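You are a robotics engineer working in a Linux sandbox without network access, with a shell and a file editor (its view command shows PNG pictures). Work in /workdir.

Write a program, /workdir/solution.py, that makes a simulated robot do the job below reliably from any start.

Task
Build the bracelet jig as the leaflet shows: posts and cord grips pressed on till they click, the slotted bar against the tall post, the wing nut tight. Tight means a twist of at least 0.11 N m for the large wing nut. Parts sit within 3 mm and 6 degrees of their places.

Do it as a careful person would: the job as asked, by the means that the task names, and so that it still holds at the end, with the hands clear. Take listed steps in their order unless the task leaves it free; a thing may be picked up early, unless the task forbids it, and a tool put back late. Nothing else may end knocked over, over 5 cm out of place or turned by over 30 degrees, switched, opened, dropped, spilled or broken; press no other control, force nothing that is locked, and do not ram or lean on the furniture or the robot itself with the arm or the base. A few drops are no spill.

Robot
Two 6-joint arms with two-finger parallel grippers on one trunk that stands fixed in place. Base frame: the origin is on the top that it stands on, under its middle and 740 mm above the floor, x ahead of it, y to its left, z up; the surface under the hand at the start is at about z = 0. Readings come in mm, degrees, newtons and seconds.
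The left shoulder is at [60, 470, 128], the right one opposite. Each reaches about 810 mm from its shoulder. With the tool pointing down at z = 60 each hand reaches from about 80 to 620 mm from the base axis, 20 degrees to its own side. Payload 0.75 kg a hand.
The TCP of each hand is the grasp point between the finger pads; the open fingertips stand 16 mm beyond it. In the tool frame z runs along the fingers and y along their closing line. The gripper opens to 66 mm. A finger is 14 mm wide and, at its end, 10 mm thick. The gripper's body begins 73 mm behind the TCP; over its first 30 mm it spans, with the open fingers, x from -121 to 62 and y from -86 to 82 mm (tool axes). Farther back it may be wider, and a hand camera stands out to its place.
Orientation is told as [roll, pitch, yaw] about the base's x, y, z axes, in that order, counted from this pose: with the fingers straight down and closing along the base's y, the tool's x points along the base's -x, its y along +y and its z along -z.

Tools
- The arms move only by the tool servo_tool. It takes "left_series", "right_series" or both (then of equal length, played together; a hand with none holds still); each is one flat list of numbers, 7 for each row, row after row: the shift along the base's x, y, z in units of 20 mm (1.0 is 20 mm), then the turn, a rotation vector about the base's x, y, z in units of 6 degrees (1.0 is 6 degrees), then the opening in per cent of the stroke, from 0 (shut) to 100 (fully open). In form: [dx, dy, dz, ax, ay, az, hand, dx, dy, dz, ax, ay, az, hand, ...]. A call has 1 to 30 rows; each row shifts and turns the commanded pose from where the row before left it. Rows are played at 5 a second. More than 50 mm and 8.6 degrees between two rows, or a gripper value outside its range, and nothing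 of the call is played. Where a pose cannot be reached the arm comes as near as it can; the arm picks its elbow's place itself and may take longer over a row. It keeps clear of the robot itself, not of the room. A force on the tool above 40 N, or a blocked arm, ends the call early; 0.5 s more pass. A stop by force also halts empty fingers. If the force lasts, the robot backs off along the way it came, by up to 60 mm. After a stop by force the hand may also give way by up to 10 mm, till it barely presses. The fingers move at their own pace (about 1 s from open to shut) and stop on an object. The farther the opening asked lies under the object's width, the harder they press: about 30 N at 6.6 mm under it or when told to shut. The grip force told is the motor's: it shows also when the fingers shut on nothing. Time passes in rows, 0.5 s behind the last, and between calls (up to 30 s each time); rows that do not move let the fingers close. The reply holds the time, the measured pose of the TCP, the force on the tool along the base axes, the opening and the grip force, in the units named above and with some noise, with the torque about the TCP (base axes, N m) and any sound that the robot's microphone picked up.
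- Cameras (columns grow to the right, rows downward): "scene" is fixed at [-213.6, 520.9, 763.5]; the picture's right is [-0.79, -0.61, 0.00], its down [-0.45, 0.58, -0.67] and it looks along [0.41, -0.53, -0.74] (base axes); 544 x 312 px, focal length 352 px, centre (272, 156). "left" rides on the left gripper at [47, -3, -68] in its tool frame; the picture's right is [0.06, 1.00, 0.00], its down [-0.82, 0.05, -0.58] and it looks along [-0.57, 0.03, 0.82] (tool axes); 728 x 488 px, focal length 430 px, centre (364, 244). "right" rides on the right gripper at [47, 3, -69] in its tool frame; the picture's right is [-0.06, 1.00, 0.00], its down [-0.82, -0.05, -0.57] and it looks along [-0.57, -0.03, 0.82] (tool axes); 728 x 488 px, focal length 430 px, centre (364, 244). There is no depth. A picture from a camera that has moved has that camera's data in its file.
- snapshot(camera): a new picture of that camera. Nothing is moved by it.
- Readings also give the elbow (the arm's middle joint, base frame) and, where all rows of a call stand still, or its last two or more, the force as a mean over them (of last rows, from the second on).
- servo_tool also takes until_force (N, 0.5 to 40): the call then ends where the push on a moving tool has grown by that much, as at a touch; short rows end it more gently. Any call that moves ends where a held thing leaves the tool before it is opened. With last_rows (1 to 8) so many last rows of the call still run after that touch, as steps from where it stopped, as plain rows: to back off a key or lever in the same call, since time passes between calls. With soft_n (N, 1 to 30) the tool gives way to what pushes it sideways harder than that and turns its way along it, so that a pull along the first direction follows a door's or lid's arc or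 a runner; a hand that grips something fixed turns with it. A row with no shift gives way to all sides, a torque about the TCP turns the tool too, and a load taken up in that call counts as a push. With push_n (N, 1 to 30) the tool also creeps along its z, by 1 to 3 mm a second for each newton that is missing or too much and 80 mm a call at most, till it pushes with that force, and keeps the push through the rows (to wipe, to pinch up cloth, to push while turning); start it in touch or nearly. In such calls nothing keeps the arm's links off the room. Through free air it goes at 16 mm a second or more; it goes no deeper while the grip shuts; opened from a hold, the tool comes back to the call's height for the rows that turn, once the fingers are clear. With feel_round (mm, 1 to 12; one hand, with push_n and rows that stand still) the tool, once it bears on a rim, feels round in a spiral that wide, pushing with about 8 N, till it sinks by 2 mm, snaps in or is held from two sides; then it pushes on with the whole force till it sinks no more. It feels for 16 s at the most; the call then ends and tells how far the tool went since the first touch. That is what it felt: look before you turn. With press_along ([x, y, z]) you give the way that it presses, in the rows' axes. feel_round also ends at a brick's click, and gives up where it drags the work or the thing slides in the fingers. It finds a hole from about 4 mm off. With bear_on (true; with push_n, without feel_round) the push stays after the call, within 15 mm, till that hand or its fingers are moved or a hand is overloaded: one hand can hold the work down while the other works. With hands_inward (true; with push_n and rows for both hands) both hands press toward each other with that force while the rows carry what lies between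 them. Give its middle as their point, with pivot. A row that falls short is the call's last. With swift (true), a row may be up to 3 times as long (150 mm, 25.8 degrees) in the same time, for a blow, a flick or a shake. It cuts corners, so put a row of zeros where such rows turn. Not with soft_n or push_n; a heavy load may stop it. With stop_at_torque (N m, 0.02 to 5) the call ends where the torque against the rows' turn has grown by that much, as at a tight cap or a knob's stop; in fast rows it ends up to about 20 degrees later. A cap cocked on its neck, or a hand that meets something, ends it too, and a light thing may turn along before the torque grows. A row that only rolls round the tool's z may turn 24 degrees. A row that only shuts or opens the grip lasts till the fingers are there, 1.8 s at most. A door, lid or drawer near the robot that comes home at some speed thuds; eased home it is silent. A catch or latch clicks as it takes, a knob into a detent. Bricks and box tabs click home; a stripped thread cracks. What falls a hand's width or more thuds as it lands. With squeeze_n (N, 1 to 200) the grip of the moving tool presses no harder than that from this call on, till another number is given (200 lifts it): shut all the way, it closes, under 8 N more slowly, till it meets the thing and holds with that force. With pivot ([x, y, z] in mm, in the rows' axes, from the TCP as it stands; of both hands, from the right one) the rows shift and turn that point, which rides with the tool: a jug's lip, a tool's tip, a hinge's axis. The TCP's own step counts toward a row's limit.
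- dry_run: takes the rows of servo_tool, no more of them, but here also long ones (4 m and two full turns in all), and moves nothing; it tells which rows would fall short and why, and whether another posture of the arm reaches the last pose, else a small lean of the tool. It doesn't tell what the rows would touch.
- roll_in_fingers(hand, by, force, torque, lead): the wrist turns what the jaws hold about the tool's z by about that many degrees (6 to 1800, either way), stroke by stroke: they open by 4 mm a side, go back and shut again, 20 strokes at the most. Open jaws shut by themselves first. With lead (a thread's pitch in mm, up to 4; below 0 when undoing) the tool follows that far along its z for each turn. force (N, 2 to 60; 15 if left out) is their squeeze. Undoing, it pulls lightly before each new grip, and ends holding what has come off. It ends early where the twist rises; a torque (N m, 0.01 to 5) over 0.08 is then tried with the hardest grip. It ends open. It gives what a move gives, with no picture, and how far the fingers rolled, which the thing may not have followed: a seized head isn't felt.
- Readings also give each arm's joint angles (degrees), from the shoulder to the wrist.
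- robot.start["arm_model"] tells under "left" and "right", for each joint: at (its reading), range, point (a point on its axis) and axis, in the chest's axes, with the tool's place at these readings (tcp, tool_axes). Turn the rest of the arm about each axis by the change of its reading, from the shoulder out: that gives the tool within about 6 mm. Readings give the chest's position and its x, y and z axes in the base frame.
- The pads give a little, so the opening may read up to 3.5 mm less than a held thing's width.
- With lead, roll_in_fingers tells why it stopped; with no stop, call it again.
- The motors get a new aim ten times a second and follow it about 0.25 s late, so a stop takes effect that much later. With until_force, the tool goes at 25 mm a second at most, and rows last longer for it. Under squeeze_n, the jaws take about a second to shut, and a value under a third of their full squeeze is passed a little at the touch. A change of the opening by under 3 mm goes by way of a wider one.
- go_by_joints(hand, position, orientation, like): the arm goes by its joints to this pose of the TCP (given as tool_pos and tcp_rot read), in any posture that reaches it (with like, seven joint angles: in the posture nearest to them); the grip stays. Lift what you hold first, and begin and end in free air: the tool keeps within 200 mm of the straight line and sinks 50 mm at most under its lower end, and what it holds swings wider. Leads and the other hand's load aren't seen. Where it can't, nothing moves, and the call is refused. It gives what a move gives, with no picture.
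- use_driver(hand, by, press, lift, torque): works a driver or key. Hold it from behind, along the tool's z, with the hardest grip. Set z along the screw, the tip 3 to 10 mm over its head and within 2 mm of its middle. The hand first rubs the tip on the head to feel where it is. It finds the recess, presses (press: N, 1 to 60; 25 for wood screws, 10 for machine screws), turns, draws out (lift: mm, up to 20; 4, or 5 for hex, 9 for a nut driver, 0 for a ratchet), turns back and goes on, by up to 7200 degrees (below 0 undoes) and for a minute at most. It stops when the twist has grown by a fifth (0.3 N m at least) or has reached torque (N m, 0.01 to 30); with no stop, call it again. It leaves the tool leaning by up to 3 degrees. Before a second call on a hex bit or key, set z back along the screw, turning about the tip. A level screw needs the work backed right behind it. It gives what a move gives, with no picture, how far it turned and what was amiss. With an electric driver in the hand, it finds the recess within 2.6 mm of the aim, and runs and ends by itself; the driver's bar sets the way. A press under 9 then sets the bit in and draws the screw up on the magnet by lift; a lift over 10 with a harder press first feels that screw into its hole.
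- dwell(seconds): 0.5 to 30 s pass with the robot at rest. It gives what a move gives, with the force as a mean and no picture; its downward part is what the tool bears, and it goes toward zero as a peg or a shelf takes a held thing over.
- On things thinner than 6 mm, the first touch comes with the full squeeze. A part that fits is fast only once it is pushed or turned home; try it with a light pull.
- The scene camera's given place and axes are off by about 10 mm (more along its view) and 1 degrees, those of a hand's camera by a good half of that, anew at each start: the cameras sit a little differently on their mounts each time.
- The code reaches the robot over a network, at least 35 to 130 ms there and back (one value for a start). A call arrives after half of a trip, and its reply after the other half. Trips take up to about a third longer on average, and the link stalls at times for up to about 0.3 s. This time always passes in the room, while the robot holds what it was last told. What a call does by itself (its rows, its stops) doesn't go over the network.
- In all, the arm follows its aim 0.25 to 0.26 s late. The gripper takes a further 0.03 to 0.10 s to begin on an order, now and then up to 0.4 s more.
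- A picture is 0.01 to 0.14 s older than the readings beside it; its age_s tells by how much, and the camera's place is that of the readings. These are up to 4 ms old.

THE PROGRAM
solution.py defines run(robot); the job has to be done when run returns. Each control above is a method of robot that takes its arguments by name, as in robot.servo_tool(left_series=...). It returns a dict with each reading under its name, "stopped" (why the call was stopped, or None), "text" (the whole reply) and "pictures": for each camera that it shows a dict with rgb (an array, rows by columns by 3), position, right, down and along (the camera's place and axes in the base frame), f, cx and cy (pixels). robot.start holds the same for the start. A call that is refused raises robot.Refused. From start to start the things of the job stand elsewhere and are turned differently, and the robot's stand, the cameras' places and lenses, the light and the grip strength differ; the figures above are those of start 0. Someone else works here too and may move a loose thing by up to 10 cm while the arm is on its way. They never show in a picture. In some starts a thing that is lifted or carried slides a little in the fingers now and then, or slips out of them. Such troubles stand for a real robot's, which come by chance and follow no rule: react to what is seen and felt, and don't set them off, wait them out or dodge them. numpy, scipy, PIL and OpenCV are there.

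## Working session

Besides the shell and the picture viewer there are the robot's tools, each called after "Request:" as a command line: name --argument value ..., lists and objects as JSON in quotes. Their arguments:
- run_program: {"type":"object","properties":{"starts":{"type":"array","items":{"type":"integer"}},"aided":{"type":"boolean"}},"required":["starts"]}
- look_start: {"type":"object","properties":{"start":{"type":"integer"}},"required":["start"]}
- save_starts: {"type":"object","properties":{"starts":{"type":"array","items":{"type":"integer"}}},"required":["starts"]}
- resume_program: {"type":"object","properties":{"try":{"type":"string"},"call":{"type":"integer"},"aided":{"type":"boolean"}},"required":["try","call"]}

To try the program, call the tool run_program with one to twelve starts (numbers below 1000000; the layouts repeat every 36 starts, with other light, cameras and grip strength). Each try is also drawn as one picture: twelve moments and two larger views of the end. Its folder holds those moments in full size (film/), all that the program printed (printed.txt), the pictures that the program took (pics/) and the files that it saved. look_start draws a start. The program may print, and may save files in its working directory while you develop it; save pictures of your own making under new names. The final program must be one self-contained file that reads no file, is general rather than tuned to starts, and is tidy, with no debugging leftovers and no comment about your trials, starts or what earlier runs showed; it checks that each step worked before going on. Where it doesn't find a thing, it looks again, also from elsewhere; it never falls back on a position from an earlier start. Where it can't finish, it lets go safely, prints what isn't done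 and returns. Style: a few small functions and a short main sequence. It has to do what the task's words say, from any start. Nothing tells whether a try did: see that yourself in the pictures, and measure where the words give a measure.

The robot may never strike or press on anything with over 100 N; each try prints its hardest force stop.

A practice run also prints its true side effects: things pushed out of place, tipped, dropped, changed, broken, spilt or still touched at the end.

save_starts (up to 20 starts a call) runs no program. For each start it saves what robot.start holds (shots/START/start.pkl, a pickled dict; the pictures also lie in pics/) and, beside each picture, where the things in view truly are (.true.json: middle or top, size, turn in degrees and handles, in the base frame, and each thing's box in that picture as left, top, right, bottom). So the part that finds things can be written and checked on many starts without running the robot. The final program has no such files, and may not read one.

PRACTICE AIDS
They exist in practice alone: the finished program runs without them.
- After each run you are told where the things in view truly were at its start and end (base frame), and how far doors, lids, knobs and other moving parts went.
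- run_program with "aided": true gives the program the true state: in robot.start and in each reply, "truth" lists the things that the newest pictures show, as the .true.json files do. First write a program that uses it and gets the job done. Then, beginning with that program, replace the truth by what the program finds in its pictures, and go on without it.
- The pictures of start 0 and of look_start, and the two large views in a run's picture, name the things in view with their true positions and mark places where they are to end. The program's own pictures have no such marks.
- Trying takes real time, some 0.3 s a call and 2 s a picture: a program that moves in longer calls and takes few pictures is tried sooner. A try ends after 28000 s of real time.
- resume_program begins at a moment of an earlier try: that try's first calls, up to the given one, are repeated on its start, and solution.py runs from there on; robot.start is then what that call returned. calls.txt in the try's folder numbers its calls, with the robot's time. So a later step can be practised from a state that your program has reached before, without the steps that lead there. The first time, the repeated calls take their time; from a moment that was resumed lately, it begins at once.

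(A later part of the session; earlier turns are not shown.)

View /workdir/runs/086_start385/film.png

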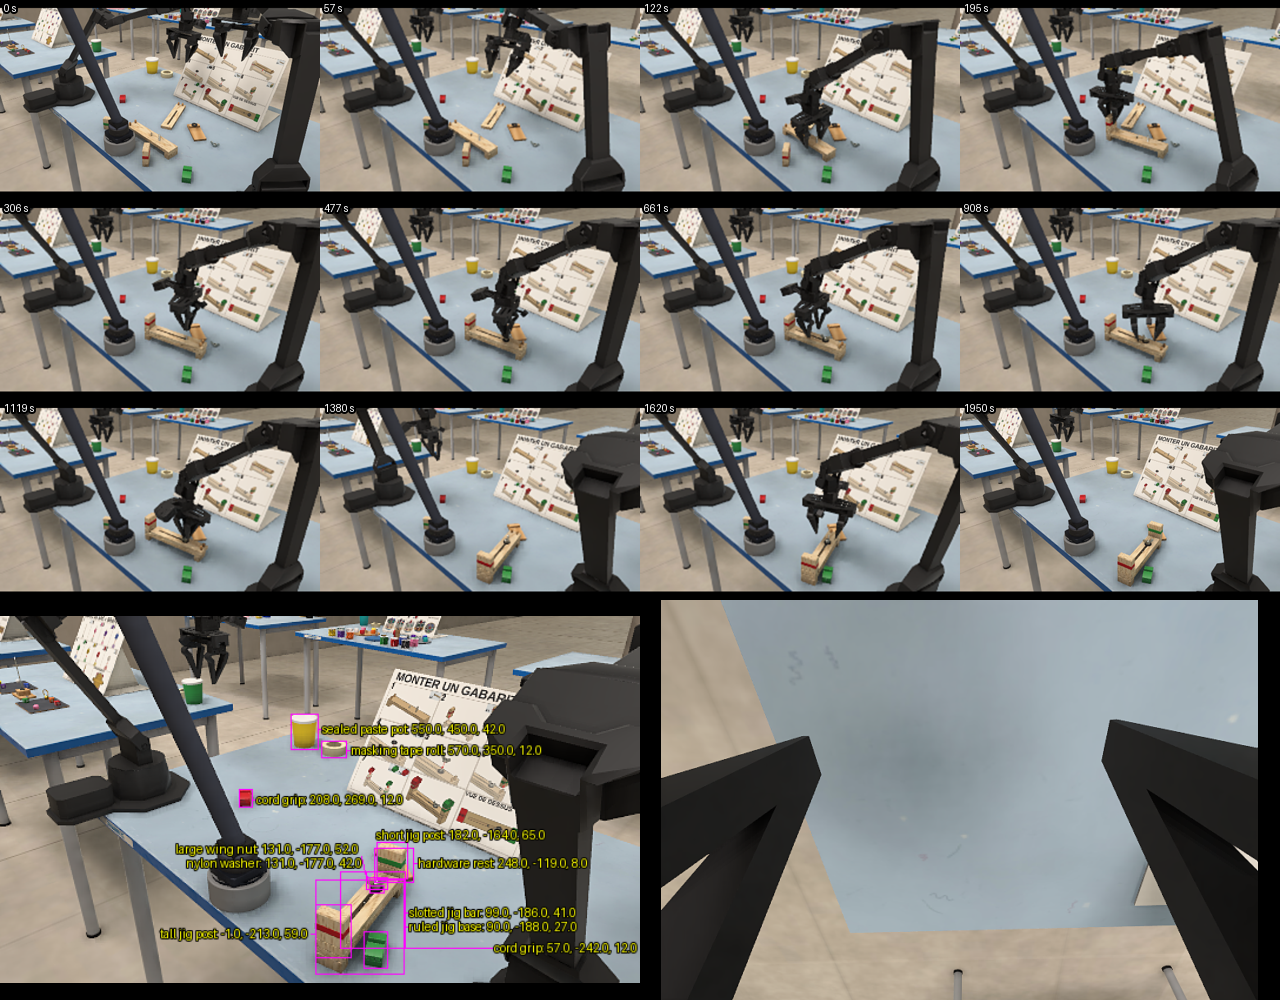

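```bash
cd /workdir/dev; grep "SEATED wing\|twists\|torque grew\|hub\|TROUB" ../runs/086_start385/trace.txt | awk '/^\[33[0-9]/{f=1} f' | cut -c1-175 | sed 's/servo //' | head -70; awk '/^\[565/{f=1} /^\[593/{f=0} f' ../runs/086_start385/trace.txt | cut -c1-165
```

```text
[331] SEATED wing nut 0.83 [-0.14 -0.    0.08 -0.12 -0.06 31.97]
[334] hub 11.1 [-0.46 -0.33  0.22  0.13  0.15 -0.01]
   #336 r n30 d[0. 0. 0.] {'stop_at_torque': 0.08} -> [135.6, -160.8, 63.0] [-0.9, -0.4, 84.1] F[-0.8, -3.7, -0.2] Tz0.01 w11.1 stopped in row 7 (right hand): the torque
[342] SEATED wing nut 0.86 [  -0.35    0.02   -0.35   -0.07    0.89 -167.3 ]
[346] hub 11.7 [ 0.15  0.26  1.58 -0.33  0.22 -0.  ]
[367] twists [0.   0.   0.04 0.08 0.09 0.08 0.07 0.13 0.08 0.08 0.03 0.13 0.16 0.14 0.14 0.14 0.13 0.1  0.12 0.18 0.2 ] 0.17
[373] SEATED wing nut 0.73 [  0.     0.06   0.2    0.02   0.54 -28.21]
[377] hub 11.1 [-1.89 -0.19 -0.03  0.02 -0.29  0.54]
[398] twists [ 0.    0.    0.04  0.02 -0.01 -0.03 -0.05  0.08  0.03  0.05  0.04  0.06  0.05  0.1   0.11  0.11  0.09  0.09  0.14  0.1   0.09] 0.11
[404] SEATED wing nut 0.81 [ -0.36  -0.09  -0.45   0.14  -0.07 113.22]
[409] hub 11.3 [ 0.18 -0.27  0.55  0.15 -0.15  0.42]
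   #411 r n30 d[-0.  0.  0.] {'stop_at_torque': 0.08} -> [133.7, -159.1, 60.8] [-0.3, 0.6, -176.8] F[-1.3, -3.2, 0.0] Tz0.03 w11.4 stopped in row 6 (right hand): the tor
[417] SEATED wing nut 0.82 [ -0.18   0.01  -0.21  -0.    -0.27 113.41]
[423] hub 1.6 [ 1.96 -0.61 -4.86  0.32  0.39 -0.19]
[429] SEATED wing nut 0.81 [ -0.16  -0.02  -0.08   0.13  -0.03 113.49]
[432] hub 11.9 [-0.52 -0.11  2.37 -0.16 -0.19 -0.42]
[439] SEATED wing nut 0.83 [ -0.23  -0.07  -0.32   0.12  -0.16 113.2 ]
[445] hub 11.0 [ 0.16  0.62  0.16  0.14 -0.19 -0.08]
[466] twists [0.   0.   0.02 0.1  0.08 0.06 0.08 0.09 0.13 0.14 0.13 0.15 0.12 0.14 0.15 0.17 0.16 0.17 0.19 0.15 0.19] 0.18
[472] SEATED wing nut 0.8 [  -0.06    0.05    0.04   -0.39    0.17 -103.69]
[476] hub 11.0 [-0.42 -1.19 -0.14  0.23  0.13  0.01]
[497] twists [ 0.    0.    0.07 -0.05 -0.04  0.09 -0.01  0.09  0.04  0.17  0.16  0.08  0.18  0.17  0.18  0.2   0.19  0.06  0.12  0.23  0.12] 0.19
[503] SEATED wing nut 0.84 [-0.11  0.03 -0.17 -0.32 -0.07 44.56]
[507] hub 11.0 [ 0.07  1.26 -0.08 -0.03 -0.03 -0.07]
[528] twists [ 0.    0.    0.    0.02 -0.1   0.02  0.01  0.06  0.16  0.09  0.19  0.06  0.14  0.23  0.15  0.18  0.15  0.15  0.23  0.18  0.15] 0.19
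[534] SEATED wing nut 0.84 [  -0.31   -0.08   -0.47    0.06    0.4  -166.37]
[539] hub 11.1 [ 0.15 -0.02  0.11 -0.27 -0.06 -0.  ]
[556] twists [ 0.    0.   -0.04  0.02  0.    0.    0.08  0.03  0.07  0.2   0.17  0.21  0.19  0.17  0.26  0.37  0.36] 0.33
[570] SEATED wing nut 0.84 [   0.01   -0.13    0.69   -0.13    0.01 -177.29]
[576] SEATED wing nut 0.84 [   0.     -0.07    0.5    -0.03   -0.12 -177.53]
[583] hub 10.9 [ 1.01  0.8  -0.68 -0.08  0.19  0.21]
[592] TROUBLE the base is not where it was
[626] SEATED wing nut 0.84 [  -0.38   -0.1     0.92    0.43    0.08 -176.82]
[630] SEATED wing nut 0.86 [  -0.07   -0.13    0.54    0.05   -0.07 -177.04]
[636] SEATED wing nut 0.83 [  -0.15    0.04   -0.12   -0.25   -0.18 -176.89]
[639] hub 10.7 [-0.18  0.   -1.18 -0.04 -0.12 -0.23]
   #641 r n30 d[-0. -0.  0.] {'stop_at_torque': 0.08} -> [133.2, -165.5, 64.2] [-0.8, 0.6, 167.2] F[-0.2, -1.4, 0.8] Tz0.0 w10.5 stopped in row 6 (right hand): the torqu
[654] SEATED wing nut 0.85 [  -0.39   -0.13    0.11    0.29   -0.17 -177.16]
[659] SEATED wing nut 0.85 [  -0.04   -0.01    0.06    0.3     0.07 -177.02]
[664] hub 11.5 [ 0.55 -1.22  1.15  0.03  0.35  0.24]
[674] SEATED wing nut 0.85 [  -0.38   -0.24   -0.3     0.41    0.51 -179.95]
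[677] hub 11.3 [0.25 0.46 0.79 0.71 0.62 0.5 ]
[703] SEATED wing nut 0.87 [   0.35   -0.13    0.89    0.09   -0.13 -173.14]
[708] SEATED wing nut 0.84 [ 0.45 -0.09  0.68 -0.03 -0.24  6.78]
[713] hub 11.1 [-0.98  1.15 -0.2  -0.43 -0.3   0.19]
   #715 r n30 d[-0.  0. -0.] {'stop_at_torque': 0.08} -> [131.9, -170.7, 64.1] [-0.1, -0.8, 12.1] F[-1.0, -3.3, 1.0] Tz-0.01 w10.3 stopped in row 25 (right hand): the to
[721] SEATED wing nut 0.84 [ 0.5  -0.18  0.68  0.09 -0.33 21.15]
[724] hub 11.2 [ 0.08  0.51  0.23 -0.11  0.09  0.09]
[745] twists [ 0.    0.    0.09  0.01  0.01 -0.04  0.05  0.03  0.04  0.1   0.1   0.1   0.08  0.11  0.11  0.12  0.14  0.04  0.11  0.16  0.13] 0.13
[751] SEATED wing nut 0.8 [  0.6    0.03   0.58   0.27   0.02 160.1 ]
[756] hub 10.9 [-0.74  0.84 -0.26 -0.42  0.19 -0.26]
[777] twists [ 0.    0.    0.05 -0.01 -0.03  0.04  0.01 -0.02  0.06  0.17  0.26  0.25  0.27  0.04  0.11  0.    0.05  0.06  0.07  0.13  0.08] 0.26
[565] look base (array([0.8 , 0.72]), array([-0.66,  3.47, -0.55, -0.11,  0.32, -4.73]))
[565] SEATED bar 0.94 [ 7.01 -0.1   0.37  0.84 -0.97 -0.42]
[565] travel right [ 130.94 -164.55  109.  ] 18.0
   #566 servo r n30 d[-10.   46.6 -13.6]  -> [134.7, -171.2, 108.7] [-1.0, 0.6, 153.4] F[-1.2, -7.9, 0.0] Tz0.01 w49.5 
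   #567 servo r n10 d[-2.7  7.5 -2.7]  -> [131.1, -163.4, 106.5] [-1.2, 0.9, 179.4] F[-1.3, -8.4, -0.4] Tz-0.04 w49.5 
   #568 servo r n5 d[ 0. -0.  0.]  -> [131.4, -163.1, 106.7] [-1.2, 1.0, 179.5] F[-0.5, -4.7, -0.9] Tz-0.02 w48.2 
   #569 servo r n23 d[ 0. -0.  0.]  -> [131.6, -161.7, 106.9] [0.4, -1.6, 27.8] F[0.9, -3.6, -0.6] Tz-0.05 w48.2 
[570] look base (array([0.8 , 0.49]), array([ 0.92,  0.26, -0.17,  0.39,  0.39, -0.18]))
[570] SEATED wing nut 0.84 [   0.01   -0.13    0.69   -0.13    0.01 -177.29]
   #571 servo r n13 d[ 0. -0.  0.]  -> [131.7, -161.1, 106.6] [-1.2, -1.2, 92.3] F[-0.6, -0.6, 0.7] Tz-0.01 w48.2 
   #572 servo r n6 d[  0.3  -4.6 -40.1]  -> [132.5, -163.4, 70.0] [-0.8, -0.3, 92.0] F[-0.2, 1.9, 4.7] Tz-0.02 w48.2 
   #573 servo r n5 d[-1.3  1.1  0. ]  -> [131.7, -162.7, 69.4] [-0.9, -0.4, 92.2] F[0.5, 1.6, 4.5] Tz0.03 w48.2 
   #574 servo r n5 d[0. 0. 0.]  -> [131.6, -163.0, 69.2] [-0.9, -0.4, 92.2] F[0.3, 2.0, 3.2] Tz0.0 w48.2 
   #575 servo r n13 d[0. 0. 0.]  -> [130.5, -164.4, 68.1] [-0.4, -0.6, 28.0] F[0.5, -0.9, 1.5] Tz0.04 w48.2 
[576] look base (array([0.78, 0.5 ]), array([ 0.48,  0.32,  0.13,  0.62,  0.39, -0.  ]))
[576] SEATED wing nut 0.84 [   0.     -0.07    0.5    -0.03   -0.12 -177.53]
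   #577 servo r n13 d[0. 0. 0.]  -> [130.1, -163.2, 67.5] [-0.6, -0.1, 91.8] F[0.7, 4.5, 1.3] Tz-0.05 w48.2 
   #578 servo r n5 d[ 2.9  0.3 -3.3]  -> [131.8, -162.3, 67.2] [-1.1, -0.4, 92.2] F[0.6, 0.2, 3.4] Tz-0.07 w48.2 
   #579 servo r n5 d[-0.4 -0.4 -3. ]  -> [133.3, -162.0, 64.4] [-0.8, -0.4, 92.3] F[-0.2, 1.1, 3.7] Tz0.01 w48.2 
   #580 servo r n5 d[-2.5 -1.7 -0. ]  -> [131.2, -164.6, 62.8] [-0.7, 0.5, 92.2] F[-0.3, -1.2, 1.2] Tz0.02 w48.2 
   #581 servo r n5 d[1.6 3.  0.1]  -> [132.1, -161.7, 62.5] [-0.9, -0.3, 92.2] F[0.2, 1.2, 3.4] Tz-0.01 w48.2 
   #582 servo r n5 d[-0.7 -0.6  7.3]  -> [131.7, -163.0, 64.5] [-0.9, -0.1, 92.2] F[1.7, 4.6, -5.0] Tz-0.05 w48.2 
   #583 servo r n5 d[-0.  0.  0.]  -> [131.1, -163.8, 64.9] [-0.8, 0.0, 91.8] F[1.0, 4.6, -0.4] Tz-0.03 w10.9 
[583] hub 10.9 [ 1.01  0.8  -0.68 -0.08  0.19  0.21]
   #584 servo r n7 d[ -0.6  -4.4 -11.9]  -> [131.4, -163.7, 64.6] [-0.9, 0.0, 91.9] F[0.0, -1.1, 14.4] Tz0.0 w10.9 
   #585 servo r n7 d[-0.3 -2.1 -4.3]  -> [131.4, -163.6, 64.5] [-1.1, 0.1, 91.8] F[-1.3, -5.6, 21.3] Tz-0.04 w10.9 
   #586 servo r n22 d[0. 0. 0.]  -> [133.2, -164.8, 60.5] [0.9, -0.1, -133.9] F[-1.7, -4.7, 13.2] Tz-0.33 w12.1 
   #587 servo r n7 d[3.4 5.4 9.1]  -> [133.3, -165.2, 60.7] [0.8, -0.3, -134.2] F[-0.8, -3.9, -1.0] Tz-0.03 w11.7 
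   #588 servo r n5 d[0. 0. 0.]  -> [133.3, -165.1, 60.7] [0.9, -0.3, -134.0] F[0.1, 1.8, -0.7] Tz-0.08 w17.6 
   #589 servo r n9 d[0.2 1.  5.4]  -> [133.1, -165.2, 61.6] [0.8, -0.3, -133.9] F[1.1, 1.6, -5.8] Tz0.01 w17.6 
   #590 servo r n5 d[0. 0. 0.]  -> [133.5, -164.7, 62.8] [0.7, -0.1, -133.9] F[1.0, 3.0, -4.3] Tz0.02 w47.9 
   #591 servo r n29 d[0. 0. 0.]  -> [133.7, -164.4, 64.7] [-0.6, -0.6, 27.4] F[0.7, 0.0, -3.9] Tz-0.02 w47.9 
[592] look base (array([0.15, 0.5 ]), array([ 2.34,  2.23,  0.15,  0.27,  0.48, -0.51]))
[592] TROUBLE the base is not where it was
[592] CHECKPOINT [ 0.5  0.1 -0.4 -1.7  1.1  2.4 -0.1  0.  -0.1  0.4 -0.5  0.1] [-0.4 -0.2  0.1  0.4  0.9 -4.7 -0.2 -0.3  0.  -0.2 -0.5 -0.2]
   #593 servo l n5 d[ 0. -0.  0.]  -> [256.6, 469.7, 240.9] [-0.1, -0.5, 0.5] F[0.0, -0.3, -0.7] Tz0.0 w65.9 
   #594 servo r n7 d[ 0.2 -0.7 -1.2]  -> [135.2, -164.3, 65.0] [-0.8, -0.9, 27.3] F[0.3, 0.2, -1.8] Tz-0.05 w47.9 
   #595 servo r n5 d[0. 0. 0.]  -> [134.7, -164.6, 65.1] [-0.8, -0.8, 27.2] F[0.1, -0.8, -1.2] Tz0.02 w62.9 
   #596 servo r n7 d[-0.   0.8 49.3]  -> [133.9, -165.1, 108.6] [-1.0, -0.6, 27.6] F[0.0, 0.6, -5.8] Tz-0.01 w62.9 
   #597 servo r n5 d[ 0. -0.  0.]  -> [133.9, -165.3, 109.0] [-1.0, -0.5, 27.6] F[0.5, 0.4, -5.0] Tz0.02 w65.5 
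[597] travel right [ 260. -470.  240.] 18.0
   #598 servo r n22 d[ 130.3 -308.8  128.1]  -> [263.9, -468.5, 240.5] [-0.6, -0.7, -4.5] F[2.2, 1.1, -5.8] Tz-0.02 w65.5 
[598] travel left [200.  65. 240.] 18.0
   #599 servo l n29 d[ -55.9 -409.7   -6.8]  -> [202.2, 61.7, 230.4] [1.8, 19.0, 2.7] F[-5.5, 10.6, -4.5] Tz0.03 w65.9 
[600] travel left [200. 340. 240.] 18.0
   #601 servo l n19 d[  0.2 283.3   4.9]  -> [202.4, 342.6, 239.1] [2.1, 19.2, 2.5] F[6.3, -3.6, 4.0] Tz0.01 w65.9 
[602] travel left [115. 300. 240.] 18.0
   #603 servo l n22 d[-81.6 -44.7  -1.8]  -> [120.8, 298.7, 238.0] [2.3, 8.7, -47.1] F[2.0, -4.8, 4.9] Tz0.04 w65.9 
[604] travel left [145. 205. 240.] 18.0
   #605 servo l n30 d[ 27.8 -87.1   2.4]  -> [148.0, 215.1, 237.3] [2.7, 9.5, 163.0] F[-1.0, 6.0, -4.1] Tz0.02 w65.9 
   #606 servo l n9 d[  1.9 -12.4   1.3]  -> [149.2, 202.4, 238.3] [-0.1, 12.0, 141.6] F[-1.0, 4.0, -2.8] Tz0.05 w65.9 
[607] travel left [145.  35. 240.] 18.0
   #608 servo l n14 d[  -2.2 -168.4    0.9]  -> [148.4, 32.7, 238.3] [-0.1, 12.1, 141.5] F[-1.7, 10.3, -5.7] Tz-0.07 w65.9 
[609] travel left [260. 470. 240.] 18.0
   #610 servo l n30 d[166.3 248.7  20.8]  -> [316.6, 277.3, 259.4] [6.7, 3.0, -103.7] F[7.0, -5.5, 2.6] Tz-0.01 w65.9 
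   #611 servo l n30 d[-53.9 194.7 -23.1]  -> [261.7, 474.6, 240.7] [2.4, -0.7, 2.7] F[6.2, -1.0, 1.6] Tz0.0 w65.9 
   #612 servo l n2 d[0. 0. 0.]  -> [261.5, 474.6, 240.6] [2.4, -0.6, 2.7] F[5.8, -0.7, 2.8] Tz0.0 w65.9 
[612] travel right [200. -65. 240.] 18.0
   #613 servo r n29 d[-63.3 409.2  -5.9]  -> [201.1, -62.2, 234.3] [-2.2, 20.1, -5.1] F[-6.2, -11.3, -6.2] Tz-0.02 w65.5 
[614] travel right [ 200. -340.  240.] 18.0
   #615 servo r n19 d[   0.4 -278.3    2.8]  -> [202.6, -336.8, 241.2] [-1.5, 19.5, -5.1] F[5.9, 4.3, 2.8] Tz-0.01 w65.5 
[616] travel right [ 115. -300.  240.] 18.0
   #617 servo r n22 d[-84.6  41.3  -2.5]  -> [117.3, -297.4, 240.0] [-1.2, 9.5, 45.6] F[3.1, 5.7, 5.1] Tz0.08 w65.5 
[618] travel right [ 145. -205.  240.] 18.0
   #619 servo r n30 d[28.  87.8  1.1]  -> [144.8, -213.5, 236.6] [-3.3, 8.0, -165.8] F[0.0, -5.3, -3.5] Tz-0.03 w65.5 
   #620 servo r n9 d[ 1.9 12.6  1.2]  -> [146.9, -199.9, 238.3] [-1.3, 11.1, -144.5] F[-0.3, -4.2, -2.9] Tz-0.01 w65.5 
[621] travel right [145. -35. 240.] 18.0
   #622 servo r n14 d[ -3.9 167.5   0.9]  -> [143.5, -31.2, 236.7] [-1.1, 11.1, -144.7] F[-0.5, -10.9, -5.3] Tz0.04 w65.5 
[623]   try base 8 0.48 [  73.23 -185.82] [0.9  0.82]
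[623]   try base 8 0.44 [ 136.31 -168.67] [0.75 0.67]
[623]   try base 5 0.35 [  98.85 -182.06] [0.87 0.6 ]
[623]   try base 9 0.32 [  90.09 -173.45] [0.87 0.84]
[623]   try base 5 0.31 [ 156.99 -162.6 ] [0.47 0.66]
[623]   try base 0 0.28 [ 190.68 -137.74] [0.37 0.33]
[623]   rating base [  93.32 -179.63    1.08] 0.46 [0.87 0.88 0.87]
[623]   rating base [  92.1  -180.74   -0.41] 0.5 [0.84 0.88 0.9 ]
[623]   rating base [  92.3  -181.21   -0.56] 0.77 [0.8  0.88 0.9  0.87]
[623] found base [  92.27 -180.57    0.     15.3     0.  ] 0.89
[623] travel right [ 133.48 -168.78  109.1 ] 18.0
   #624 servo r n30 d[  -5.7 -110.5 -108.1]  -> [136.8, -140.5, 129.4] [-1.3, -1.8, 66.9] F[1.8, 10.8, 0.3] Tz0.01 w49.0 
   #625 servo r n10 d[ -3.9 -23.8 -19.9]  -> [132.7, -163.9, 110.7] [-0.1, -0.7, 41.3] F[1.6, 7.8, 1.0] Tz0.05 w49.0 
[626] look base (array([0.81, 0.66]), array([ 0.68,  0.05,  0.4 , -0.41,  0.48,  0.02]))
[626] SEATED wing nut 0.84 [  -0.38   -0.1     0.92    0.43    0.08 -176.82]
[626] CHECKPOINT [ 0.5  0.1 -0.4 -1.7  1.1  2.4 -0.1  0.  -0.1  0.4 -0.5  0.1] [-0.3 -0.3  0.1  0.4  0.8 -4.7 -0.2 -0.4  0.1 -0.3 -0.5 -0.2]
[626] travel right [ 134.32 -168.27  109.08] 18.0
   #627 servo r n7 d[ 1.2 -1.6 -7.8]  -> [134.1, -165.4, 107.6] [-0.3, 0.0, 40.6] F[-1.1, 0.4, 1.1] Tz0.02 w49.0 
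   #628 servo r n5 d[ 0. -0. -0.]  -> [134.1, -165.6, 107.4] [-0.4, 0.0, 40.6] F[-0.3, -0.1, 1.2] Tz0.03 w49.0 
   #629 servo r n15 d[ 0.  0. -0.]  -> [133.6, -166.9, 105.7] [0.3, 0.2, 126.4] F[0.7, 4.5, 3.3] Tz0.06 w49.0 
[630] look base (array([0.84, 0.54]), array([-0.67,  0.23, -0.52,  0.09,  0.4 ,  0.21]))
[630] SEATED wing nut 0.86 [  -0.07   -0.13    0.54    0.05   -0.07 -177.04]
   #631 servo r n13 d[-0.  0.  0.]  -> [134.6, -168.1, 105.0] [0.6, -0.3, -166.6] F[-2.8, -4.7, -1.2] Tz-0.01 w49.0 
   #632 servo r n6 d[ -2.    3.1 -35.8]  -> [133.3, -162.9, 73.4] [-1.2, 1.3, -166.3] F[1.1, 1.2, 4.2] Tz-0.03 w49.0 
   #633 servo r n5 d[-0.1 -3.2 -4.2]  -> [132.5, -165.8, 69.2] [-0.8, 1.1, -165.6] F[0.0, 1.9, 4.1] Tz-0.06 w49.0 
   #634 servo r n5 d[0. 0. 0.]  -> [132.5, -166.1, 68.9] [-0.8, 1.1, -165.6] F[-0.3, 0.5, 4.1] Tz-0.07 w49.0 
   #635 servo r n13 d[0. 0. 0.]  -> [132.4, -167.1, 66.5] [-1.2, -0.2, 127.9] F[-0.6, 1.4, 3.8] Tz0.01 w49.0 
[636] look base (array([0.79, 0.52]), array([ 0.49, -0.14, -0.12, -0.22,  0.41,  0.05]))
[636] SEATED wing nut 0.83 [  -0.15    0.04   -0.12   -0.25   -0.18 -176.89]
   #637 servo r n13 d[0. 0. 0.]  -> [131.7, -167.5, 66.1] [-0.7, 0.9, -166.1] F[-0.8, 1.5, 1.7] Tz0.03 w49.0 
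   #638 servo r n5 d[2.7 5.1 0.1]  -> [132.8, -166.2, 64.6] [-0.6, 0.8, -165.5] F[-2.6, -7.3, 0.4] Tz-0.06 w49.0 
   #639 servo r n5 d[0. 0. 0.]  -> [133.1, -165.7, 64.9] [-0.6, 0.9, -165.4] F[-1.6, -5.3, 0.3] Tz-0.05 w10.7 
[639] hub 10.7 [-0.18  0.   -1.18 -0.04 -0.12 -0.23]
   #640 servo r n7 d[-2.6 -6.6 -8.1]  -> [133.3, -165.7, 64.6] [-0.4, 0.9, -165.3] F[-0.1, -4.1, 10.5] Tz0.05 w10.7 
   #641 servo r n30 d[-0. -0.  0.] {'stop_at_torque': 0.08} -> [133.2, -165.5, 64.2] [-0.8, 0.6, 167.2] F[-0.2, -1.4, 0.8] Tz0.0 w10.5 stopped in row 6 (right hand):
   #642 servo r n7 d[0. 0. 0.]  -> [133.1, -165.5, 64.2] [-0.8, 0.5, 167.4] F[0.0, -0.6, 0.2] Tz-0.01 w10.4 
   #643 servo r n5 d[0. 0. 0.]  -> [133.4, -165.0, 63.8] [-0.9, 0.6, 167.6] F[2.4, 3.4, 1.2] Tz-0.05 w16.4 
   #644 servo r n9 d[0.2 0.9 5.2]  -> [133.3, -165.5, 65.2] [-0.9, 0.6, 167.8] F[0.6, 5.2, -2.3] Tz0.0 w16.4 
   #645 servo r n5 d[0. 0. 0.]  -> [133.4, -164.9, 66.1] [-1.2, 0.6, 167.8] F[1.1, 6.5, -1.6] Tz0.03 w48.6 
   #646 servo r n5 d[0. 0. 0.]  -> [133.4, -164.9, 66.2] [-1.2, 0.6, 167.8] F[2.1, 6.5, -1.2] Tz0.02 w48.6 
   #647 servo r n7 d[-0.1  0.2 46.7]  -> [133.2, -165.1, 109.6] [-0.9, 0.6, 167.8] F[0.2, -0.4, -6.1] Tz-0.01 w48.6 
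[647] travel right [ 190.52 -149.44  121.45] 18.0
   #648 servo r n18 d[58.6 17.8  5.6]  -> [189.6, -147.7, 120.6] [-0.9, 0.4, 101.2] F[-2.6, -6.4, -1.9] Tz0.0 w34.4 
[649] GAP 7 [0.74 0.72 0.68 0.72 0.84 0.86 0.76 0.63 0.72]
[650] look base (array([0.86, 0.75]), array([-0.59,  1.27, -1.49, -0.  , -0.35, -3.24]))
[650] SEATED bar 0.9 [ 6.97 -0.21  0.49  0.14 -0.34 -0.03]
< truncated lines 167-253 >
...]  -> [130.9, -171.4, 64.4] [-0.3, 1.1, -143.3] F[1.5, 7.5, 0.3] Tz0.05 w48.5 
   #724 servo r n5 d[ 0. -0.  0.]  -> [131.1, -171.7, 64.3] [-0.3, 1.1, -143.8] F[0.7, 5.4, -0.3] Tz-0.06 w11.2 
[724] hub 11.2 [ 0.08  0.51  0.23 -0.11  0.09  0.09]
   #725 servo r n7 d[ -0.8  -3.9 -10.4]  -> [131.0, -171.7, 64.2] [-0.3, 1.0, -143.8] F[-1.5, -5.7, 16.0] Tz-0.02 w11.1 
   #726 servo r n7 d[-0.7 -2.4 -4. ]  -> [130.9, -171.5, 63.0] [-0.1, 0.9, -143.8] F[-0.7, -5.4, 21.0] Tz-0.05 w11.3 
   #727 servo r n5 d[-0.  0.  0.]  -> [130.8, -171.3, 62.4] [-0.1, 0.7, -146.5] F[-1.0, -3.9, 20.0] Tz0.09 w11.6 
   #728 servo r n5 d[0. 0. 0.]  -> [130.7, -171.6, 59.6] [0.2, 0.3, -150.6] F[0.8, 2.8, 14.2] Tz0.01 w12.2 
   #729 servo r n5 d[ 0.  0. -0.]  -> [130.5, -171.7, 59.1] [0.2, 0.2, -154.1] F[0.3, 0.8, 11.5] Tz0.01 w12.1 
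   #730 servo r n5 d[-0.  0.  0.]  -> [130.1, -171.7, 58.7] [0.2, 0.3, -157.8] F[1.5, 5.6, 13.6] Tz-0.04 w12.0 
   #731 servo r n5 d[ 0.  0. -0.]  -> [129.8, -171.8, 58.7] [0.2, 0.2, -160.7] F[-1.7, -1.2, 11.7] Tz0.05 w12.0 
   #732 servo r n5 d[-0.  0.  0.]  -> [129.4, -171.8, 58.9] [0.2, 0.2, -164.0] F[0.5, 3.9, 14.6] Tz0.03 w12.0 
   #733 servo r n5 d[0. 0. 0.]  -> [129.3, -171.8, 58.9] [0.2, 0.3, -167.6] F[0.5, 4.8, 13.6] Tz0.04 w12.0 
   #734 servo r n5 d[-0.  0.  0.]  -> [129.2, -171.7, 58.9] [0.1, 0.2, -170.7] F[-0.4, -0.5, 11.5] Tz0.1 w12.0 
   #735 servo r n5 d[ 0.  0. -0.]  -> [129.1, -171.7, 58.9] [0.1, 0.3, -174.3] F[-0.5, -0.2, 12.0] Tz0.1 w12.0 
   #736 servo r n5 d[0. 0. 0.]  -> [129.1, -171.6, 58.9] [0.1, 0.2, -177.5] F[-1.0, -0.5, 11.8] Tz0.1 w12.0 
   #737 servo r n5 d[ 0.  0. -0.]  -> [129.1, -171.6, 58.9] [0.0, 0.3, 178.5] F[1.2, 5.2, 14.6] Tz0.08 w12.0 
   #738 servo r n5 d[ 0.  0. -0.]  -> [129.1, -171.6, 58.9] [0.0, 0.3, 175.4] F[-1.0, -0.5, 12.1] Tz0.11 w12.0 
   #739 servo r n5 d[-0. -0. -0.]  -> [129.1, -171.5, 58.9] [0.0, 0.2, 171.8] F[-0.7, -1.9, 12.1] Tz0.11 w12.0 
   #740 servo r n5 d[-0.  0.  0.]  -> [129.1, -171.5, 58.9] [0.0, 0.2, 168.3] F[-0.5, -0.2, 12.2] Tz0.12 w12.0 
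   #741 servo r n5 d[0. 0. 0.]  -> [129.2, -171.5, 58.9] [0.0, 0.2, 164.9] F[-0.8, -1.4, 11.9] Tz0.14 w12.0 
   #742 servo r n5 d[ 0.  0. -0.]  -> [129.2, -171.4, 58.9] [-0.1, 0.3, 160.9] F[1.0, 5.6, 14.0] Tz0.04 w12.0 
   #743 servo r n5 d[-0.  0. -0.]  -> [129.2, -171.4, 58.9] [-0.1, 0.3, 157.9] F[-1.4, 0.4, 12.7] Tz0.11 w12.0 
   #744 servo r n5 d[-0.  0.  0.]  -> [129.3, -171.4, 58.9] [-0.1, 0.3, 154.3] F[-0.7, -0.1, 12.4] Tz0.16 w12.0 
   #745 servo r n5 d[-0.  0.  0.]  -> [129.3, -171.4, 58.8] [-0.1, 0.2, 150.9] F[-0.9, -0.6, 11.6] Tz0.13 w12.0 
[745] twists [ 0.    0.    0.09  0.01  0.01 -0.04  0.05  0.03  0.04  0.1   0.1   0.1   0.08  0.11  0.11  0.12  0.14  0.04  0.11  0.16  0.13] 0.13
   #746 servo r n7 d[-0.1  6.8  7.4]  -> [129.4, -171.4, 58.9] [-0.1, 0.2, 150.9] F[0.0, -0.9, -0.8] Tz0.03 w12.0 
   #747 servo r n5 d[ 0. -0.  0.]  -> [129.2, -171.5, 59.1] [0.0, 0.1, 150.8] F[-0.9, -1.0, 0.1] Tz0.01 w17.8 
   #748 servo r n9 d[0.3 1.1 5.6]  -> [129.4, -170.9, 59.9] [-0.2, 0.1, 150.9] F[1.4, 3.4, -4.3] Tz0.04 w17.8 
   #749 servo r n5 d[ 0.  0. -0.]  -> [129.3, -170.8, 60.8] [-0.4, 0.0, 150.9] F[0.7, 5.5, -3.1] Tz0.02 w47.7 
   #750 servo r n7 d[ 0.  0. -0.]  -> [129.4, -170.7, 61.3] [-0.4, -0.3, 127.1] F[2.4, 5.8, -2.9] Tz-0.01 w47.7 
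[751] look base (array([0.76, 0.57]), array([ 0.75,  0.68,  0.02,  0.09,  0.43, -0.95]))
[751] SEATED wing nut 0.8 [  0.6    0.03   0.58   0.27   0.02 160.1 ]
   #752 servo r n10 d[-0.  0.  0.]  -> [129.5, -170.6, 61.4] [-0.6, 0.1, 173.8] F[0.3, 5.7, -2.1] Tz-0.01 w47.7 
   #753 servo r n5 d[1.9 0.7 4.3]  -> [131.3, -172.8, 63.1] [-0.1, 0.7, 174.5] F[-0.1, 0.7, -5.4] Tz-0.07 w47.7 
   #754 servo r n5 d[0.2 3.1 0.2]  -> [132.1, -169.0, 64.2] [-1.3, 1.0, 174.7] F[1.2, 4.8, -3.1] Tz0.04 w47.7 
   #755 servo r n5 d[-1.1 -3.2 -0.2]  -> [130.7, -171.1, 64.3] [-0.6, 0.8, 174.6] F[0.4, 2.8, -4.1] Tz0.06 w47.7 
   #756 servo r n5 d[-0.  0.  0.]  -> [130.5, -171.8, 64.7] [-0.4, 1.0, 174.6] F[0.9, 1.2, 0.3] Tz0.01 w10.9 
[756] hub 10.9 [-0.74  0.84 -0.26 -0.42  0.19 -0.26]
   #757 servo r n7 d[ -1.3  -6.  -12.3]  -> [130.1, -171.7, 64.4] [-0.3, 1.0, 174.8] F[-0.8, -4.1, 14.9] Tz0.0 w10.9 
   #758 servo r n7 d[-1.  -2.2 -4.1]  -> [130.4, -171.5, 63.9] [-0.2, 0.9, 174.7] F[-0.8, -6.6, 20.1] Tz-0.02 w11.3 
   #759 servo r n5 d[ 0. -0.  0.]  -> [130.3, -171.5, 63.3] [-0.1, 0.8, 172.2] F[-0.8, -3.5, 19.0] Tz0.05 w11.3 
   #760 servo r n5 d[-0.  0.  0.]  -> [130.2, -171.3, 62.8] [-0.1, 1.0, 167.9] F[0.1, -2.2, 17.6] Tz-0.01 w11.4 
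   #761 servo r n5 d[-0.  0.  0.]  -> [130.2, -171.2, 62.1] [-0.1, 0.9, 164.6] F[0.0, 1.2, 20.6] Tz-0.03 w11.4 
   #762 servo r n5 d[0. 0. 0.]  -> [130.2, -171.2, 61.9] [-0.2, 0.9, 161.0] F[0.4, 0.6, 17.7] Tz0.04 w11.4 
   #763 servo r n5 d[0. 0. 0.]  -> [130.2, -171.1, 61.6] [-0.2, 0.8, 157.3] F[0.2, 0.3, 17.8] Tz0.01 w11.3 
   #764 servo r n5 d[ 0.  0. -0.]  -> [130.3, -171.2, 60.8] [-0.2, 0.8, 153.9] F[0.1, 1.0, 14.6] Tz-0.02 w11.4 
   #765 servo r n5 d[-0.  0.  0.]  -> [130.3, -171.3, 60.3] [-0.1, 0.9, 150.9] F[-0.2, 1.0, 13.9] Tz0.06 w11.4 
   #766 servo r n5 d[-0.  0.  0.]  -> [130.3, -171.4, 60.0] [-0.1, 0.9, 148.1] F[0.2, 0.4, 11.6] Tz0.17 w11.5 
   #767 servo r n5 d[-0.  0.  0.]  -> [130.5, -171.5, 59.8] [-0.1, 0.9, 145.0] F[0.0, -1.3, 12.0] Tz0.26 w11.8 
   #768 servo r n5 d[0. 0. 0.]  -> [130.4, -171.5, 59.5] [-0.2, 0.9, 141.6] F[0.6, 0.2, 11.5] Tz0.25 w12.3 
   #769 servo r n5 d[0. 0. 0.]  -> [130.4, -171.7, 59.1] [-0.1, 1.0, 138.2] F[1.4, 0.8, 9.9] Tz0.27 w12.6 
   #770 servo r n5 d[-0. -0.  0.]  -> [130.5, -172.1, 58.9] [-0.2, 1.1, 133.4] F[2.0, 5.5, 11.6] Tz0.04 w12.4 
   #771 servo r n5 d[ 0.  0. -0.]  -> [130.5, -172.1, 58.8] [-0.3, 1.0, 130.2] F[1.6, 6.0, 12.5] Tz0.11 w12.4 
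   #772 servo r n5 d[-0.  0.  0.]  -> [130.5, -172.2, 58.8] [-0.4, 1.1, 126.1] F[1.1, 3.0, 12.2] Tz0.0 w12.4 
   #773 servo r n5 d[ 0. -0.  0.]  -> [130.5, -172.3, 58.8] [-0.4, 1.0, 122.9] F[1.7, 4.6, 12.0] Tz0.05 w12.4 
   #774 servo r n5 d[0. 0. 0.]  -> [130.5, -172.4, 58.8] [-0.6, 1.1, 119.3] F[1.5, 4.8, 11.9] Tz0.06 w12.3 
   #775 servo r n5 d[ 0. -0.  0.]  -> [130.5, -172.4, 58.7] [-0.6, 1.0, 115.5] F[1.3, 3.5, 12.8] Tz0.07 w12.3 
   #776 servo r n5 d[ 0. -0.  0.]  -> [130.5, -172.5, 58.7] [-0.6, 0.9, 112.7] F[1.9, 6.0, 13.7] Tz0.13 w12.3 
   #777 servo r n5 d[ 0. -0.  0.]  -> [130.5, -172.5, 58.7] [-0.7, 1.0, 109.0] F[0.6, -2.8, 9.9] Tz0.08 w12.3 
[777] twists [ 0.    0.    0.05 -0.01 -0.03  0.04  0.01 -0.02  0.06  0.17  0.26  0.25  0.27  0.04  0.11  0.    0.05  0.06  0.07  0.13  0.08] 0.26
   #778 servo r n7 d[2.  5.5 7. ]  -> [130.5, -172.5, 58.8] [-0.6, 1.0, 109.1] F[-0.5, -0.1, -0.7] Tz0.03 w12.3 
   #779 servo r n5 d[0. 0. 0.]  -> [130.5, -172.1, 58.8] [-0.7, 0.8, 109.1] F[0.0, 4.5, 0.8] Tz-0.03 w18.3 
   #780 servo r n9 d[0.3 1.1 5.8]  -> [130.4, -172.1, 61.3] [-0.9, 0.6, 109.2] F[0.3, 5.7, -2.5] Tz0.02 w17.9 
   #781 servo r n5 d[ 0. -0. -0.]  -> [130.2, -172.1, 62.1] [-0.9, 0.5, 109.2] F[0.8, 4.5, -2.0] Tz0.03 w47.9 
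   #782 servo r n5 d[ 0. -0. -0.]  -> [130.3, -172.1, 62.2] [-0.9, 0.4, 109.1] F[0.8, 3.5, -3.1] Tz0.02 w47.9 
   #783 servo r n7 d[ 0.   0.3 46.8]  -> [129.6, -173.7, 105.4] [-0.7, 0.9, 109.1] F[-0.7, 0.3, -5.4] Tz0.03 w47.9 
[783] travel right [ 181.6  -154.15  121.48] 18.0
   #784 servo r n8 d[53.5 22.  10.3]  -> [184.0, -151.0, 120.5] [-0.9, 0.2, 104.1] F[-1.6, -3.8, -1.5] Tz0.01 w34.1 
[785] GAP 0 [0.76 0.75 0.72 0.67 0.59 0.53 0.61 0.58 0.33]
[786] look base (array([0.76, 0.67]), array([ 0.39, -0.19, -0.72, -0.26, -0.39, -3.84]))
[786] SEATED bar 0.88 [ 0.03 -0.19  0.5  -0.01 -0.1  -0.06]
[786] CHECKPOINT [ 0.5  0.1 -0.4 -1.7  1.1  2.4 -0.1  0.  -0.1  0.4 -0.5  0.1] [-0.3 -0.3  0.1  0.4  0.9 -4.7 -0.2 -0.4  0.  -0.3 -0.5 -0.2]
[786] fetch short post 7.21
[786] via 4.7
[786] shift short post 36 [135. -30.   0.] 120.0 0.0
[786] option short post left 36 18 180.0 179.99
[786] travel right [ 260. -470.  240.] 18.0
   #787 servo r n30 d[  78.3 -322.6  118.8]  -> [265.4, -468.1, 241.5] [-0.5, -0.6, -4.5] F[6.6, 1.2, 3.6] Tz0.01 w34.1 
   #788 servo r n4 d[ 0. -0.  0.]  -> [265.2, -468.2, 241.4] [-0.5, -0.5, -4.5] F[5.1, -0.6, 2.6] Tz0.02 w34.1 
[788] travel left [ 34.15 115.57 101.  ] 18.0
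   #789 servo l n30 d[   3.7 -208.3  -55.4]  -> [260.7, 269.7, 183.6] [2.0, 1.7, -113.5] F[-3.5, 4.3, -2.1] Tz0.03 w34.0 
   #790 servo l n30 d[-218.7 -154.1  -82.5]  -> [45.6, 117.1, 101.2] [0.2, 1.8, 125.8] F[0.0, 4.2, 1.4] Tz0.05 w34.0 
   #791 servo l n6 d[-9.9 -1.5 -3.1]  -> [36.2, 116.2, 97.3] [-0.1, 1.4, 121.6] F[0.5, 6.7, 0.3] Tz-0.01 w34.0 
[792] look short post (array([0.87, 1.  ]), array([-1.49, -1.11,  1.9 ,  0.38, -0.27, -0.09]))
[792] side short post 0
   #793 servo l n6 d[ -0.3  -1.1 -39.2]  -> [35.5, 112.0, 60.8] [-0.3, 2.2, 120.8] F[0.1, -1.6, 3.7] Tz0.06 w34.0 
[794] look short post (array([0.86, 1.  ]), array([-0.43,  0.18, -0.26,  0.1 , -0.1 , -0.01]))
[794] side short post 0
   #795 servo l n6 d[ -0.9   0.2 -25.4]  -> [33.8, 112.0, 36.1] [-0.5, 1.8, 120.8] F[0.3, -1.8, 4.4] Tz0.05 w34.0 
   #796 servo l n5 d[ 0. -0.  0.]  -> [34.1, 112.4, 35.4] [-0.8, 1.9, 120.9] F[0.0, 0.6, 5.5] Tz0.04 w17.1 
[796] grip 17.1 [-0.64  0.27  0.26  0.24  0.03  0.01]
   #797 servo l n6 d[-0.2 -3.4 34.5]  -> [34.1, 113.4, 59.3] [-0.9, 1.7, 120.8] F[0.1, -0.8, -5.7] Tz-0.07 w17.1 
[798] held short post [0.84 0.84 0.84] [ 0.01 -0.29  0.29 -0.35 -0.15  0.43]
[798] look None None
[798] travel left [131.81 -31.88  60.47] 18.0
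   #799 servo l n22 d[ 100.3 -143.5   -9. ]  -> [133.1, -32.3, 55.8] [1.1, 2.1, -148.7] F[-2.0, 12.6, -0.6] Tz-0.02 w17.0 
[800] held short post [0.82 0.81 0.81] [-0.03 -0.07  0.04  0.02 -0.01  0.04]
[800] look None None
   #801 servo l n7 d[  1.3  -1.7 -15.4]  -> [134.4, -36.6, 43.9] [1.8, 1.8, -149.2] F[-0.8, -1.6, 4.1] Tz0.01 w17.0 
   #802 servo l n5 d[-1.1  1.6  0.9]  -> [132.9, -34.1, 38.9] [1.4, 1.6, -149.3] F[1.2, -7.4, 0.5] Tz0.0 w17.0 
   #803 servo l n9 d[ -0.2   1.7 -10.2]  -> [133.4, -33.4, 35.3] [1.1, 1.6, -149.3] F[-1.0, 9.0, 3.1] Tz0.0 w17.0 
   #804 servo l n9 d[-0.1  0.5 -2.8]  -> [133.4, -33.5, 35.2] [1.0, 1.6, -149.3] F[-1.7, 5.4, 8.7] Tz0.06 w17.0 
   #805 servo l n7 d[-0.1 -2.1 10.2]  -> [133.7, -33.4, 35.3] [1.1, 1.7, -149.4] F[-0.3, 4.6, -1.2] Tz0.01 w17.0 
   #806 servo l n5 d[0. 0. 0.]  -> [133.7, -33.4, 35.2] [1.1, 1.7, -149.4] F[0.5, -5.0, 0.2] Tz0.06 w32.1 
   #807 servo l n7 d[ 0.1 -0.4 53.4]  -> [133.4, -32.4, 76.9] [0.6, 1.9, -149.3] F[0.6, -1.3, -6.3] Tz-0.01 w32.1 
[808] look short post (array([0.89, 1.  ]), array([ 1.83, -0.84,  0.49, -0.05,  0.13, -0.4 ]))
[808] side short post 0
[808] CHECKPOINT [ 0.5  0.  -0.2 -1.9  0.8  2.4 -0.1 -0.  -0.1  0.3 -0.6  0.1] [-0.2 -0.3  0.1  0.4  0.8 -4.7 -0.2 -0.2 -0.1 -0.2 -0.5 -0.2]
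[808] fetch short post 0.6
[808] option short post right 36 18 180.0 179.99
[808] travel left [260. 470. 240.] 18.0
   #809 servo l n30 d[170.9 459.2 147.8]  -> [307.2, 420.5, 242.4] [2.7, -0.4, -20.1] F[8.0, -1.9, 2.6] Tz0.01 w32.1 
   #810 servo l n10 d[-43.8  52.8  -0.3]  -> [262.5, 473.1, 243.7] [2.5, -1.0, 2.1] F[6.5, -1.8, 3.2] Tz-0.05 w32.1 
[810] travel right [132.22 -29.6  101.01] 18.0
   #811 servo r n30 d[ 46.2 249.2 -50.5]  -> [307.4, -224.1, 187.9] [-1.0, 0.6, 112.1] F[-6.1, -6.1, -2.3] Tz0.0 w34.1 
   #812 servo r n28 d[-175.5  197.1  -90.4]  -> [132.6, -28.2, 96.9] [-0.2, 0.7, -155.1] F[-2.7, -9.4, -0.4] Tz-0.05 w34.1 
[813] look short post (array([0.9, 1. ]), array([ 0.73, -1.27, -0.16,  0.18,  0.12,  0.01]))
[813] side short post 0
   #814 servo r n6 d[  0.5   0.7 -40.4]  -> [133.8, -23.5, 60.9] [-1.0, 1.4, -154.9] F[0.6, 1.7, 4.1] Tz-0.06 w34.1 
[815] look short post (array([0.95, 1.  ]), array([-0.07, -0.01, -0.61, -0.06,  0.21, -0.17]))
[815] side short post 0
   #816 servo r n6 d[ -0.9  -1.6 -27. ]  -> [133.8, -25.0, 33.3] [-0.6, 1.1, -154.8] F[0.4, 1.9, 3.1] Tz-0.01 w34.1 
   #817 servo r n5 d[ 0. -0.  0.]  -> [134.5, -25.4, 33.2] [-0.4, 1.2, -155.0] F[-0.1, -0.3, 4.5] Tz-0.05 w17.1 
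[817] grip 17.1 [ 1.18  1.06  0.87 -0.15  0.11  0.09]
   #818 servo r n6 d[ 0.3  3.3 38.5]  -> [133.9, -26.8, 56.6] [0.1, 1.0, -154.7] F[0.9, 0.2, -5.8] Tz0.04 w17.1 
[819] held short post [0.85 0.85 0.85] [ 0.02 -0.41 -0.03 -0.29  0.07 -0.16]
[819] look None None
[819] travel right [ 182.04 -160.7   111.76] 18.0
   #820 servo r n25 d[  49.8 -132.2   48.8]  -> [183.6, -156.4, 113.1] [-1.0, -0.6, 100.9] F[0.8, 1.7, -5.2] Tz0.03 w17.1 
[821] held short post [0.86 0.86 0.86] [ 0.16  0.04 -0.01 -0.03 -0.17 -0.03]
[821] look base (array([0.78, 0.63]), array([ 0.7 ,  0.79, -0.29, -0.06, -0.51, -0.72]))
[821] miss [ 0.56  0.98 21.25  0.55 -0.21  0.39]
   #822 servo r n6 d[ -0.6  -2.8 -30.1]  -> [183.5, -156.9, 92.4] [-1.2, -0.2, 100.8] F[0.4, 0.2, 4.3] Tz-0.01 w17.1 
   #823 servo r n7 d[1.7 1.4 5. ]  -> [183.7, -157.0, 92.3] [-1.2, -0.1, 100.9] F[0.8, -0.4, -1.1] Tz-0.01 w17.1 
[824] held short post [0.86 0.86 0.86] [-0.06 -0.04  0.05 -0.02  0.07  0.02]
[824] look base (array([0.76, 0.62]), array([ 0.43,  0.55, -0.33,  0.51, -0.43,  0.2 ]))
[824] miss [ 0.37 -0.5   0.51 -0.08 -0.27  0.3 ]
   #825 servo r n9 d[ -0.6  -1.5 -14. ]  -> [183.6, -158.2, 82.4] [-0.4, 1.4, 100.8] F[-0.7, -2.6, 1.5] Tz-0.01 w17.1 
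[825] enter short post [ 0.45 -1.57  7.77]
   #826 servo r n7 d[-0.3 -1.1 -9. ]  -> [183.6, -157.4, 74.9] [-0.5, 1.1, 100.9] F[0.8, 2.8, 5.1] Tz0.0 w17.1 heard: snap
   #827 servo r n7 d[-1.2 -3.  -8.1]  -> [183.6, -157.5, 74.6] [-0.6, 1.2, 100.9] F[-0.3, -3.2, 18.0] Tz-0.01 w17.1 
[827] press short post 14 1
   #828 servo r n7 d[ 2.1  4.9 13.1]  -> [183.5, -157.3, 74.8] [-0.7, 1.3, 100.9] F[0.0, 0.8, -0.7] Tz0.04 w17.1 
   #829 servo r n5 d[0. 0. 0.]  -> [183.5, -157.3, 74.9] [-0.7, 1.2, 100.9] F[-0.7, 1.6, -0.6] Tz0.04 w32.1 
   #830 servo r n7 d[ 0.1  0.5 49.7]  -> [183.0, -159.0, 118.7] [-0.6, 1.6, 100.9] F[0.7, 1.2, -6.3] Tz-0.01 w32.1 
[831] look base (array([0.84, 0.8 ]), array([-3.25, -0.22,  0.07,  0.19, -0.11,  0.02]))
[831] SEATED short post 0.93 [-0.07 -0.3   0.11 -0.46  0.08  0.27]
[831] CHECKPOINT [ 0.6 -0.  -0.1 -1.9  0.8  2.4 -0.  -0.1 -0.1  0.3 -0.6  0.1] [-0.3 -0.3  0.1  0.4  0.9 -4.7 -0.2 -0.4 -0.  -0.3 -0.5 -0.2]
   #832 servo l n5 d[0. 0. 0.]  -> [260.2, 473.9, 243.0] [2.5, -0.8, 2.3] F[0.7, -0.2, 0.4] Tz0.02 w66.0 
   #833 servo r n7 d[-0.8 -2.5 -5.3]  -> [183.4, -158.5, 119.8] [-0.7, 1.4, 100.9] F[0.9, 3.7, 1.5] Tz0.01 w32.1 
   #834 servo r n5 d[-0.  0.  0.]  -> [184.0, -158.6, 119.5] [-0.9, 1.6, 100.9] F[1.3, 3.1, -0.4] Tz-0.02 w47.2 
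   #835 servo r n7 d[-0.2 -0.  49.6]  -> [183.4, -158.7, 163.0] [-0.7, 1.9, 100.8] F[0.3, -0.2, -5.6] Tz0.01 w47.2 
   #836 servo r n5 d[0. 0. 0.]  -> [182.7, -158.4, 164.3] [-0.4, 1.8, 101.0] F[-0.2, -0.3, -4.6] Tz0.02 w66.1 
[836] travel right [ 260. -470.  240.] 18.0
   #837 servo r n30 d[  79.1 -313.7   68.8]  -> [264.4, -469.7, 241.2] [-0.8, -0.8, -4.7] F[7.0, 0.3, 2.8] Tz0.0 w66.1 
   #838 servo r n4 d[ 0. -0. -0.]  -> [264.1, -469.9, 241.0] [-0.8, -0.7, -4.7] F[3.8, 1.2, 1.9] Tz-0.04 w66.1 
```

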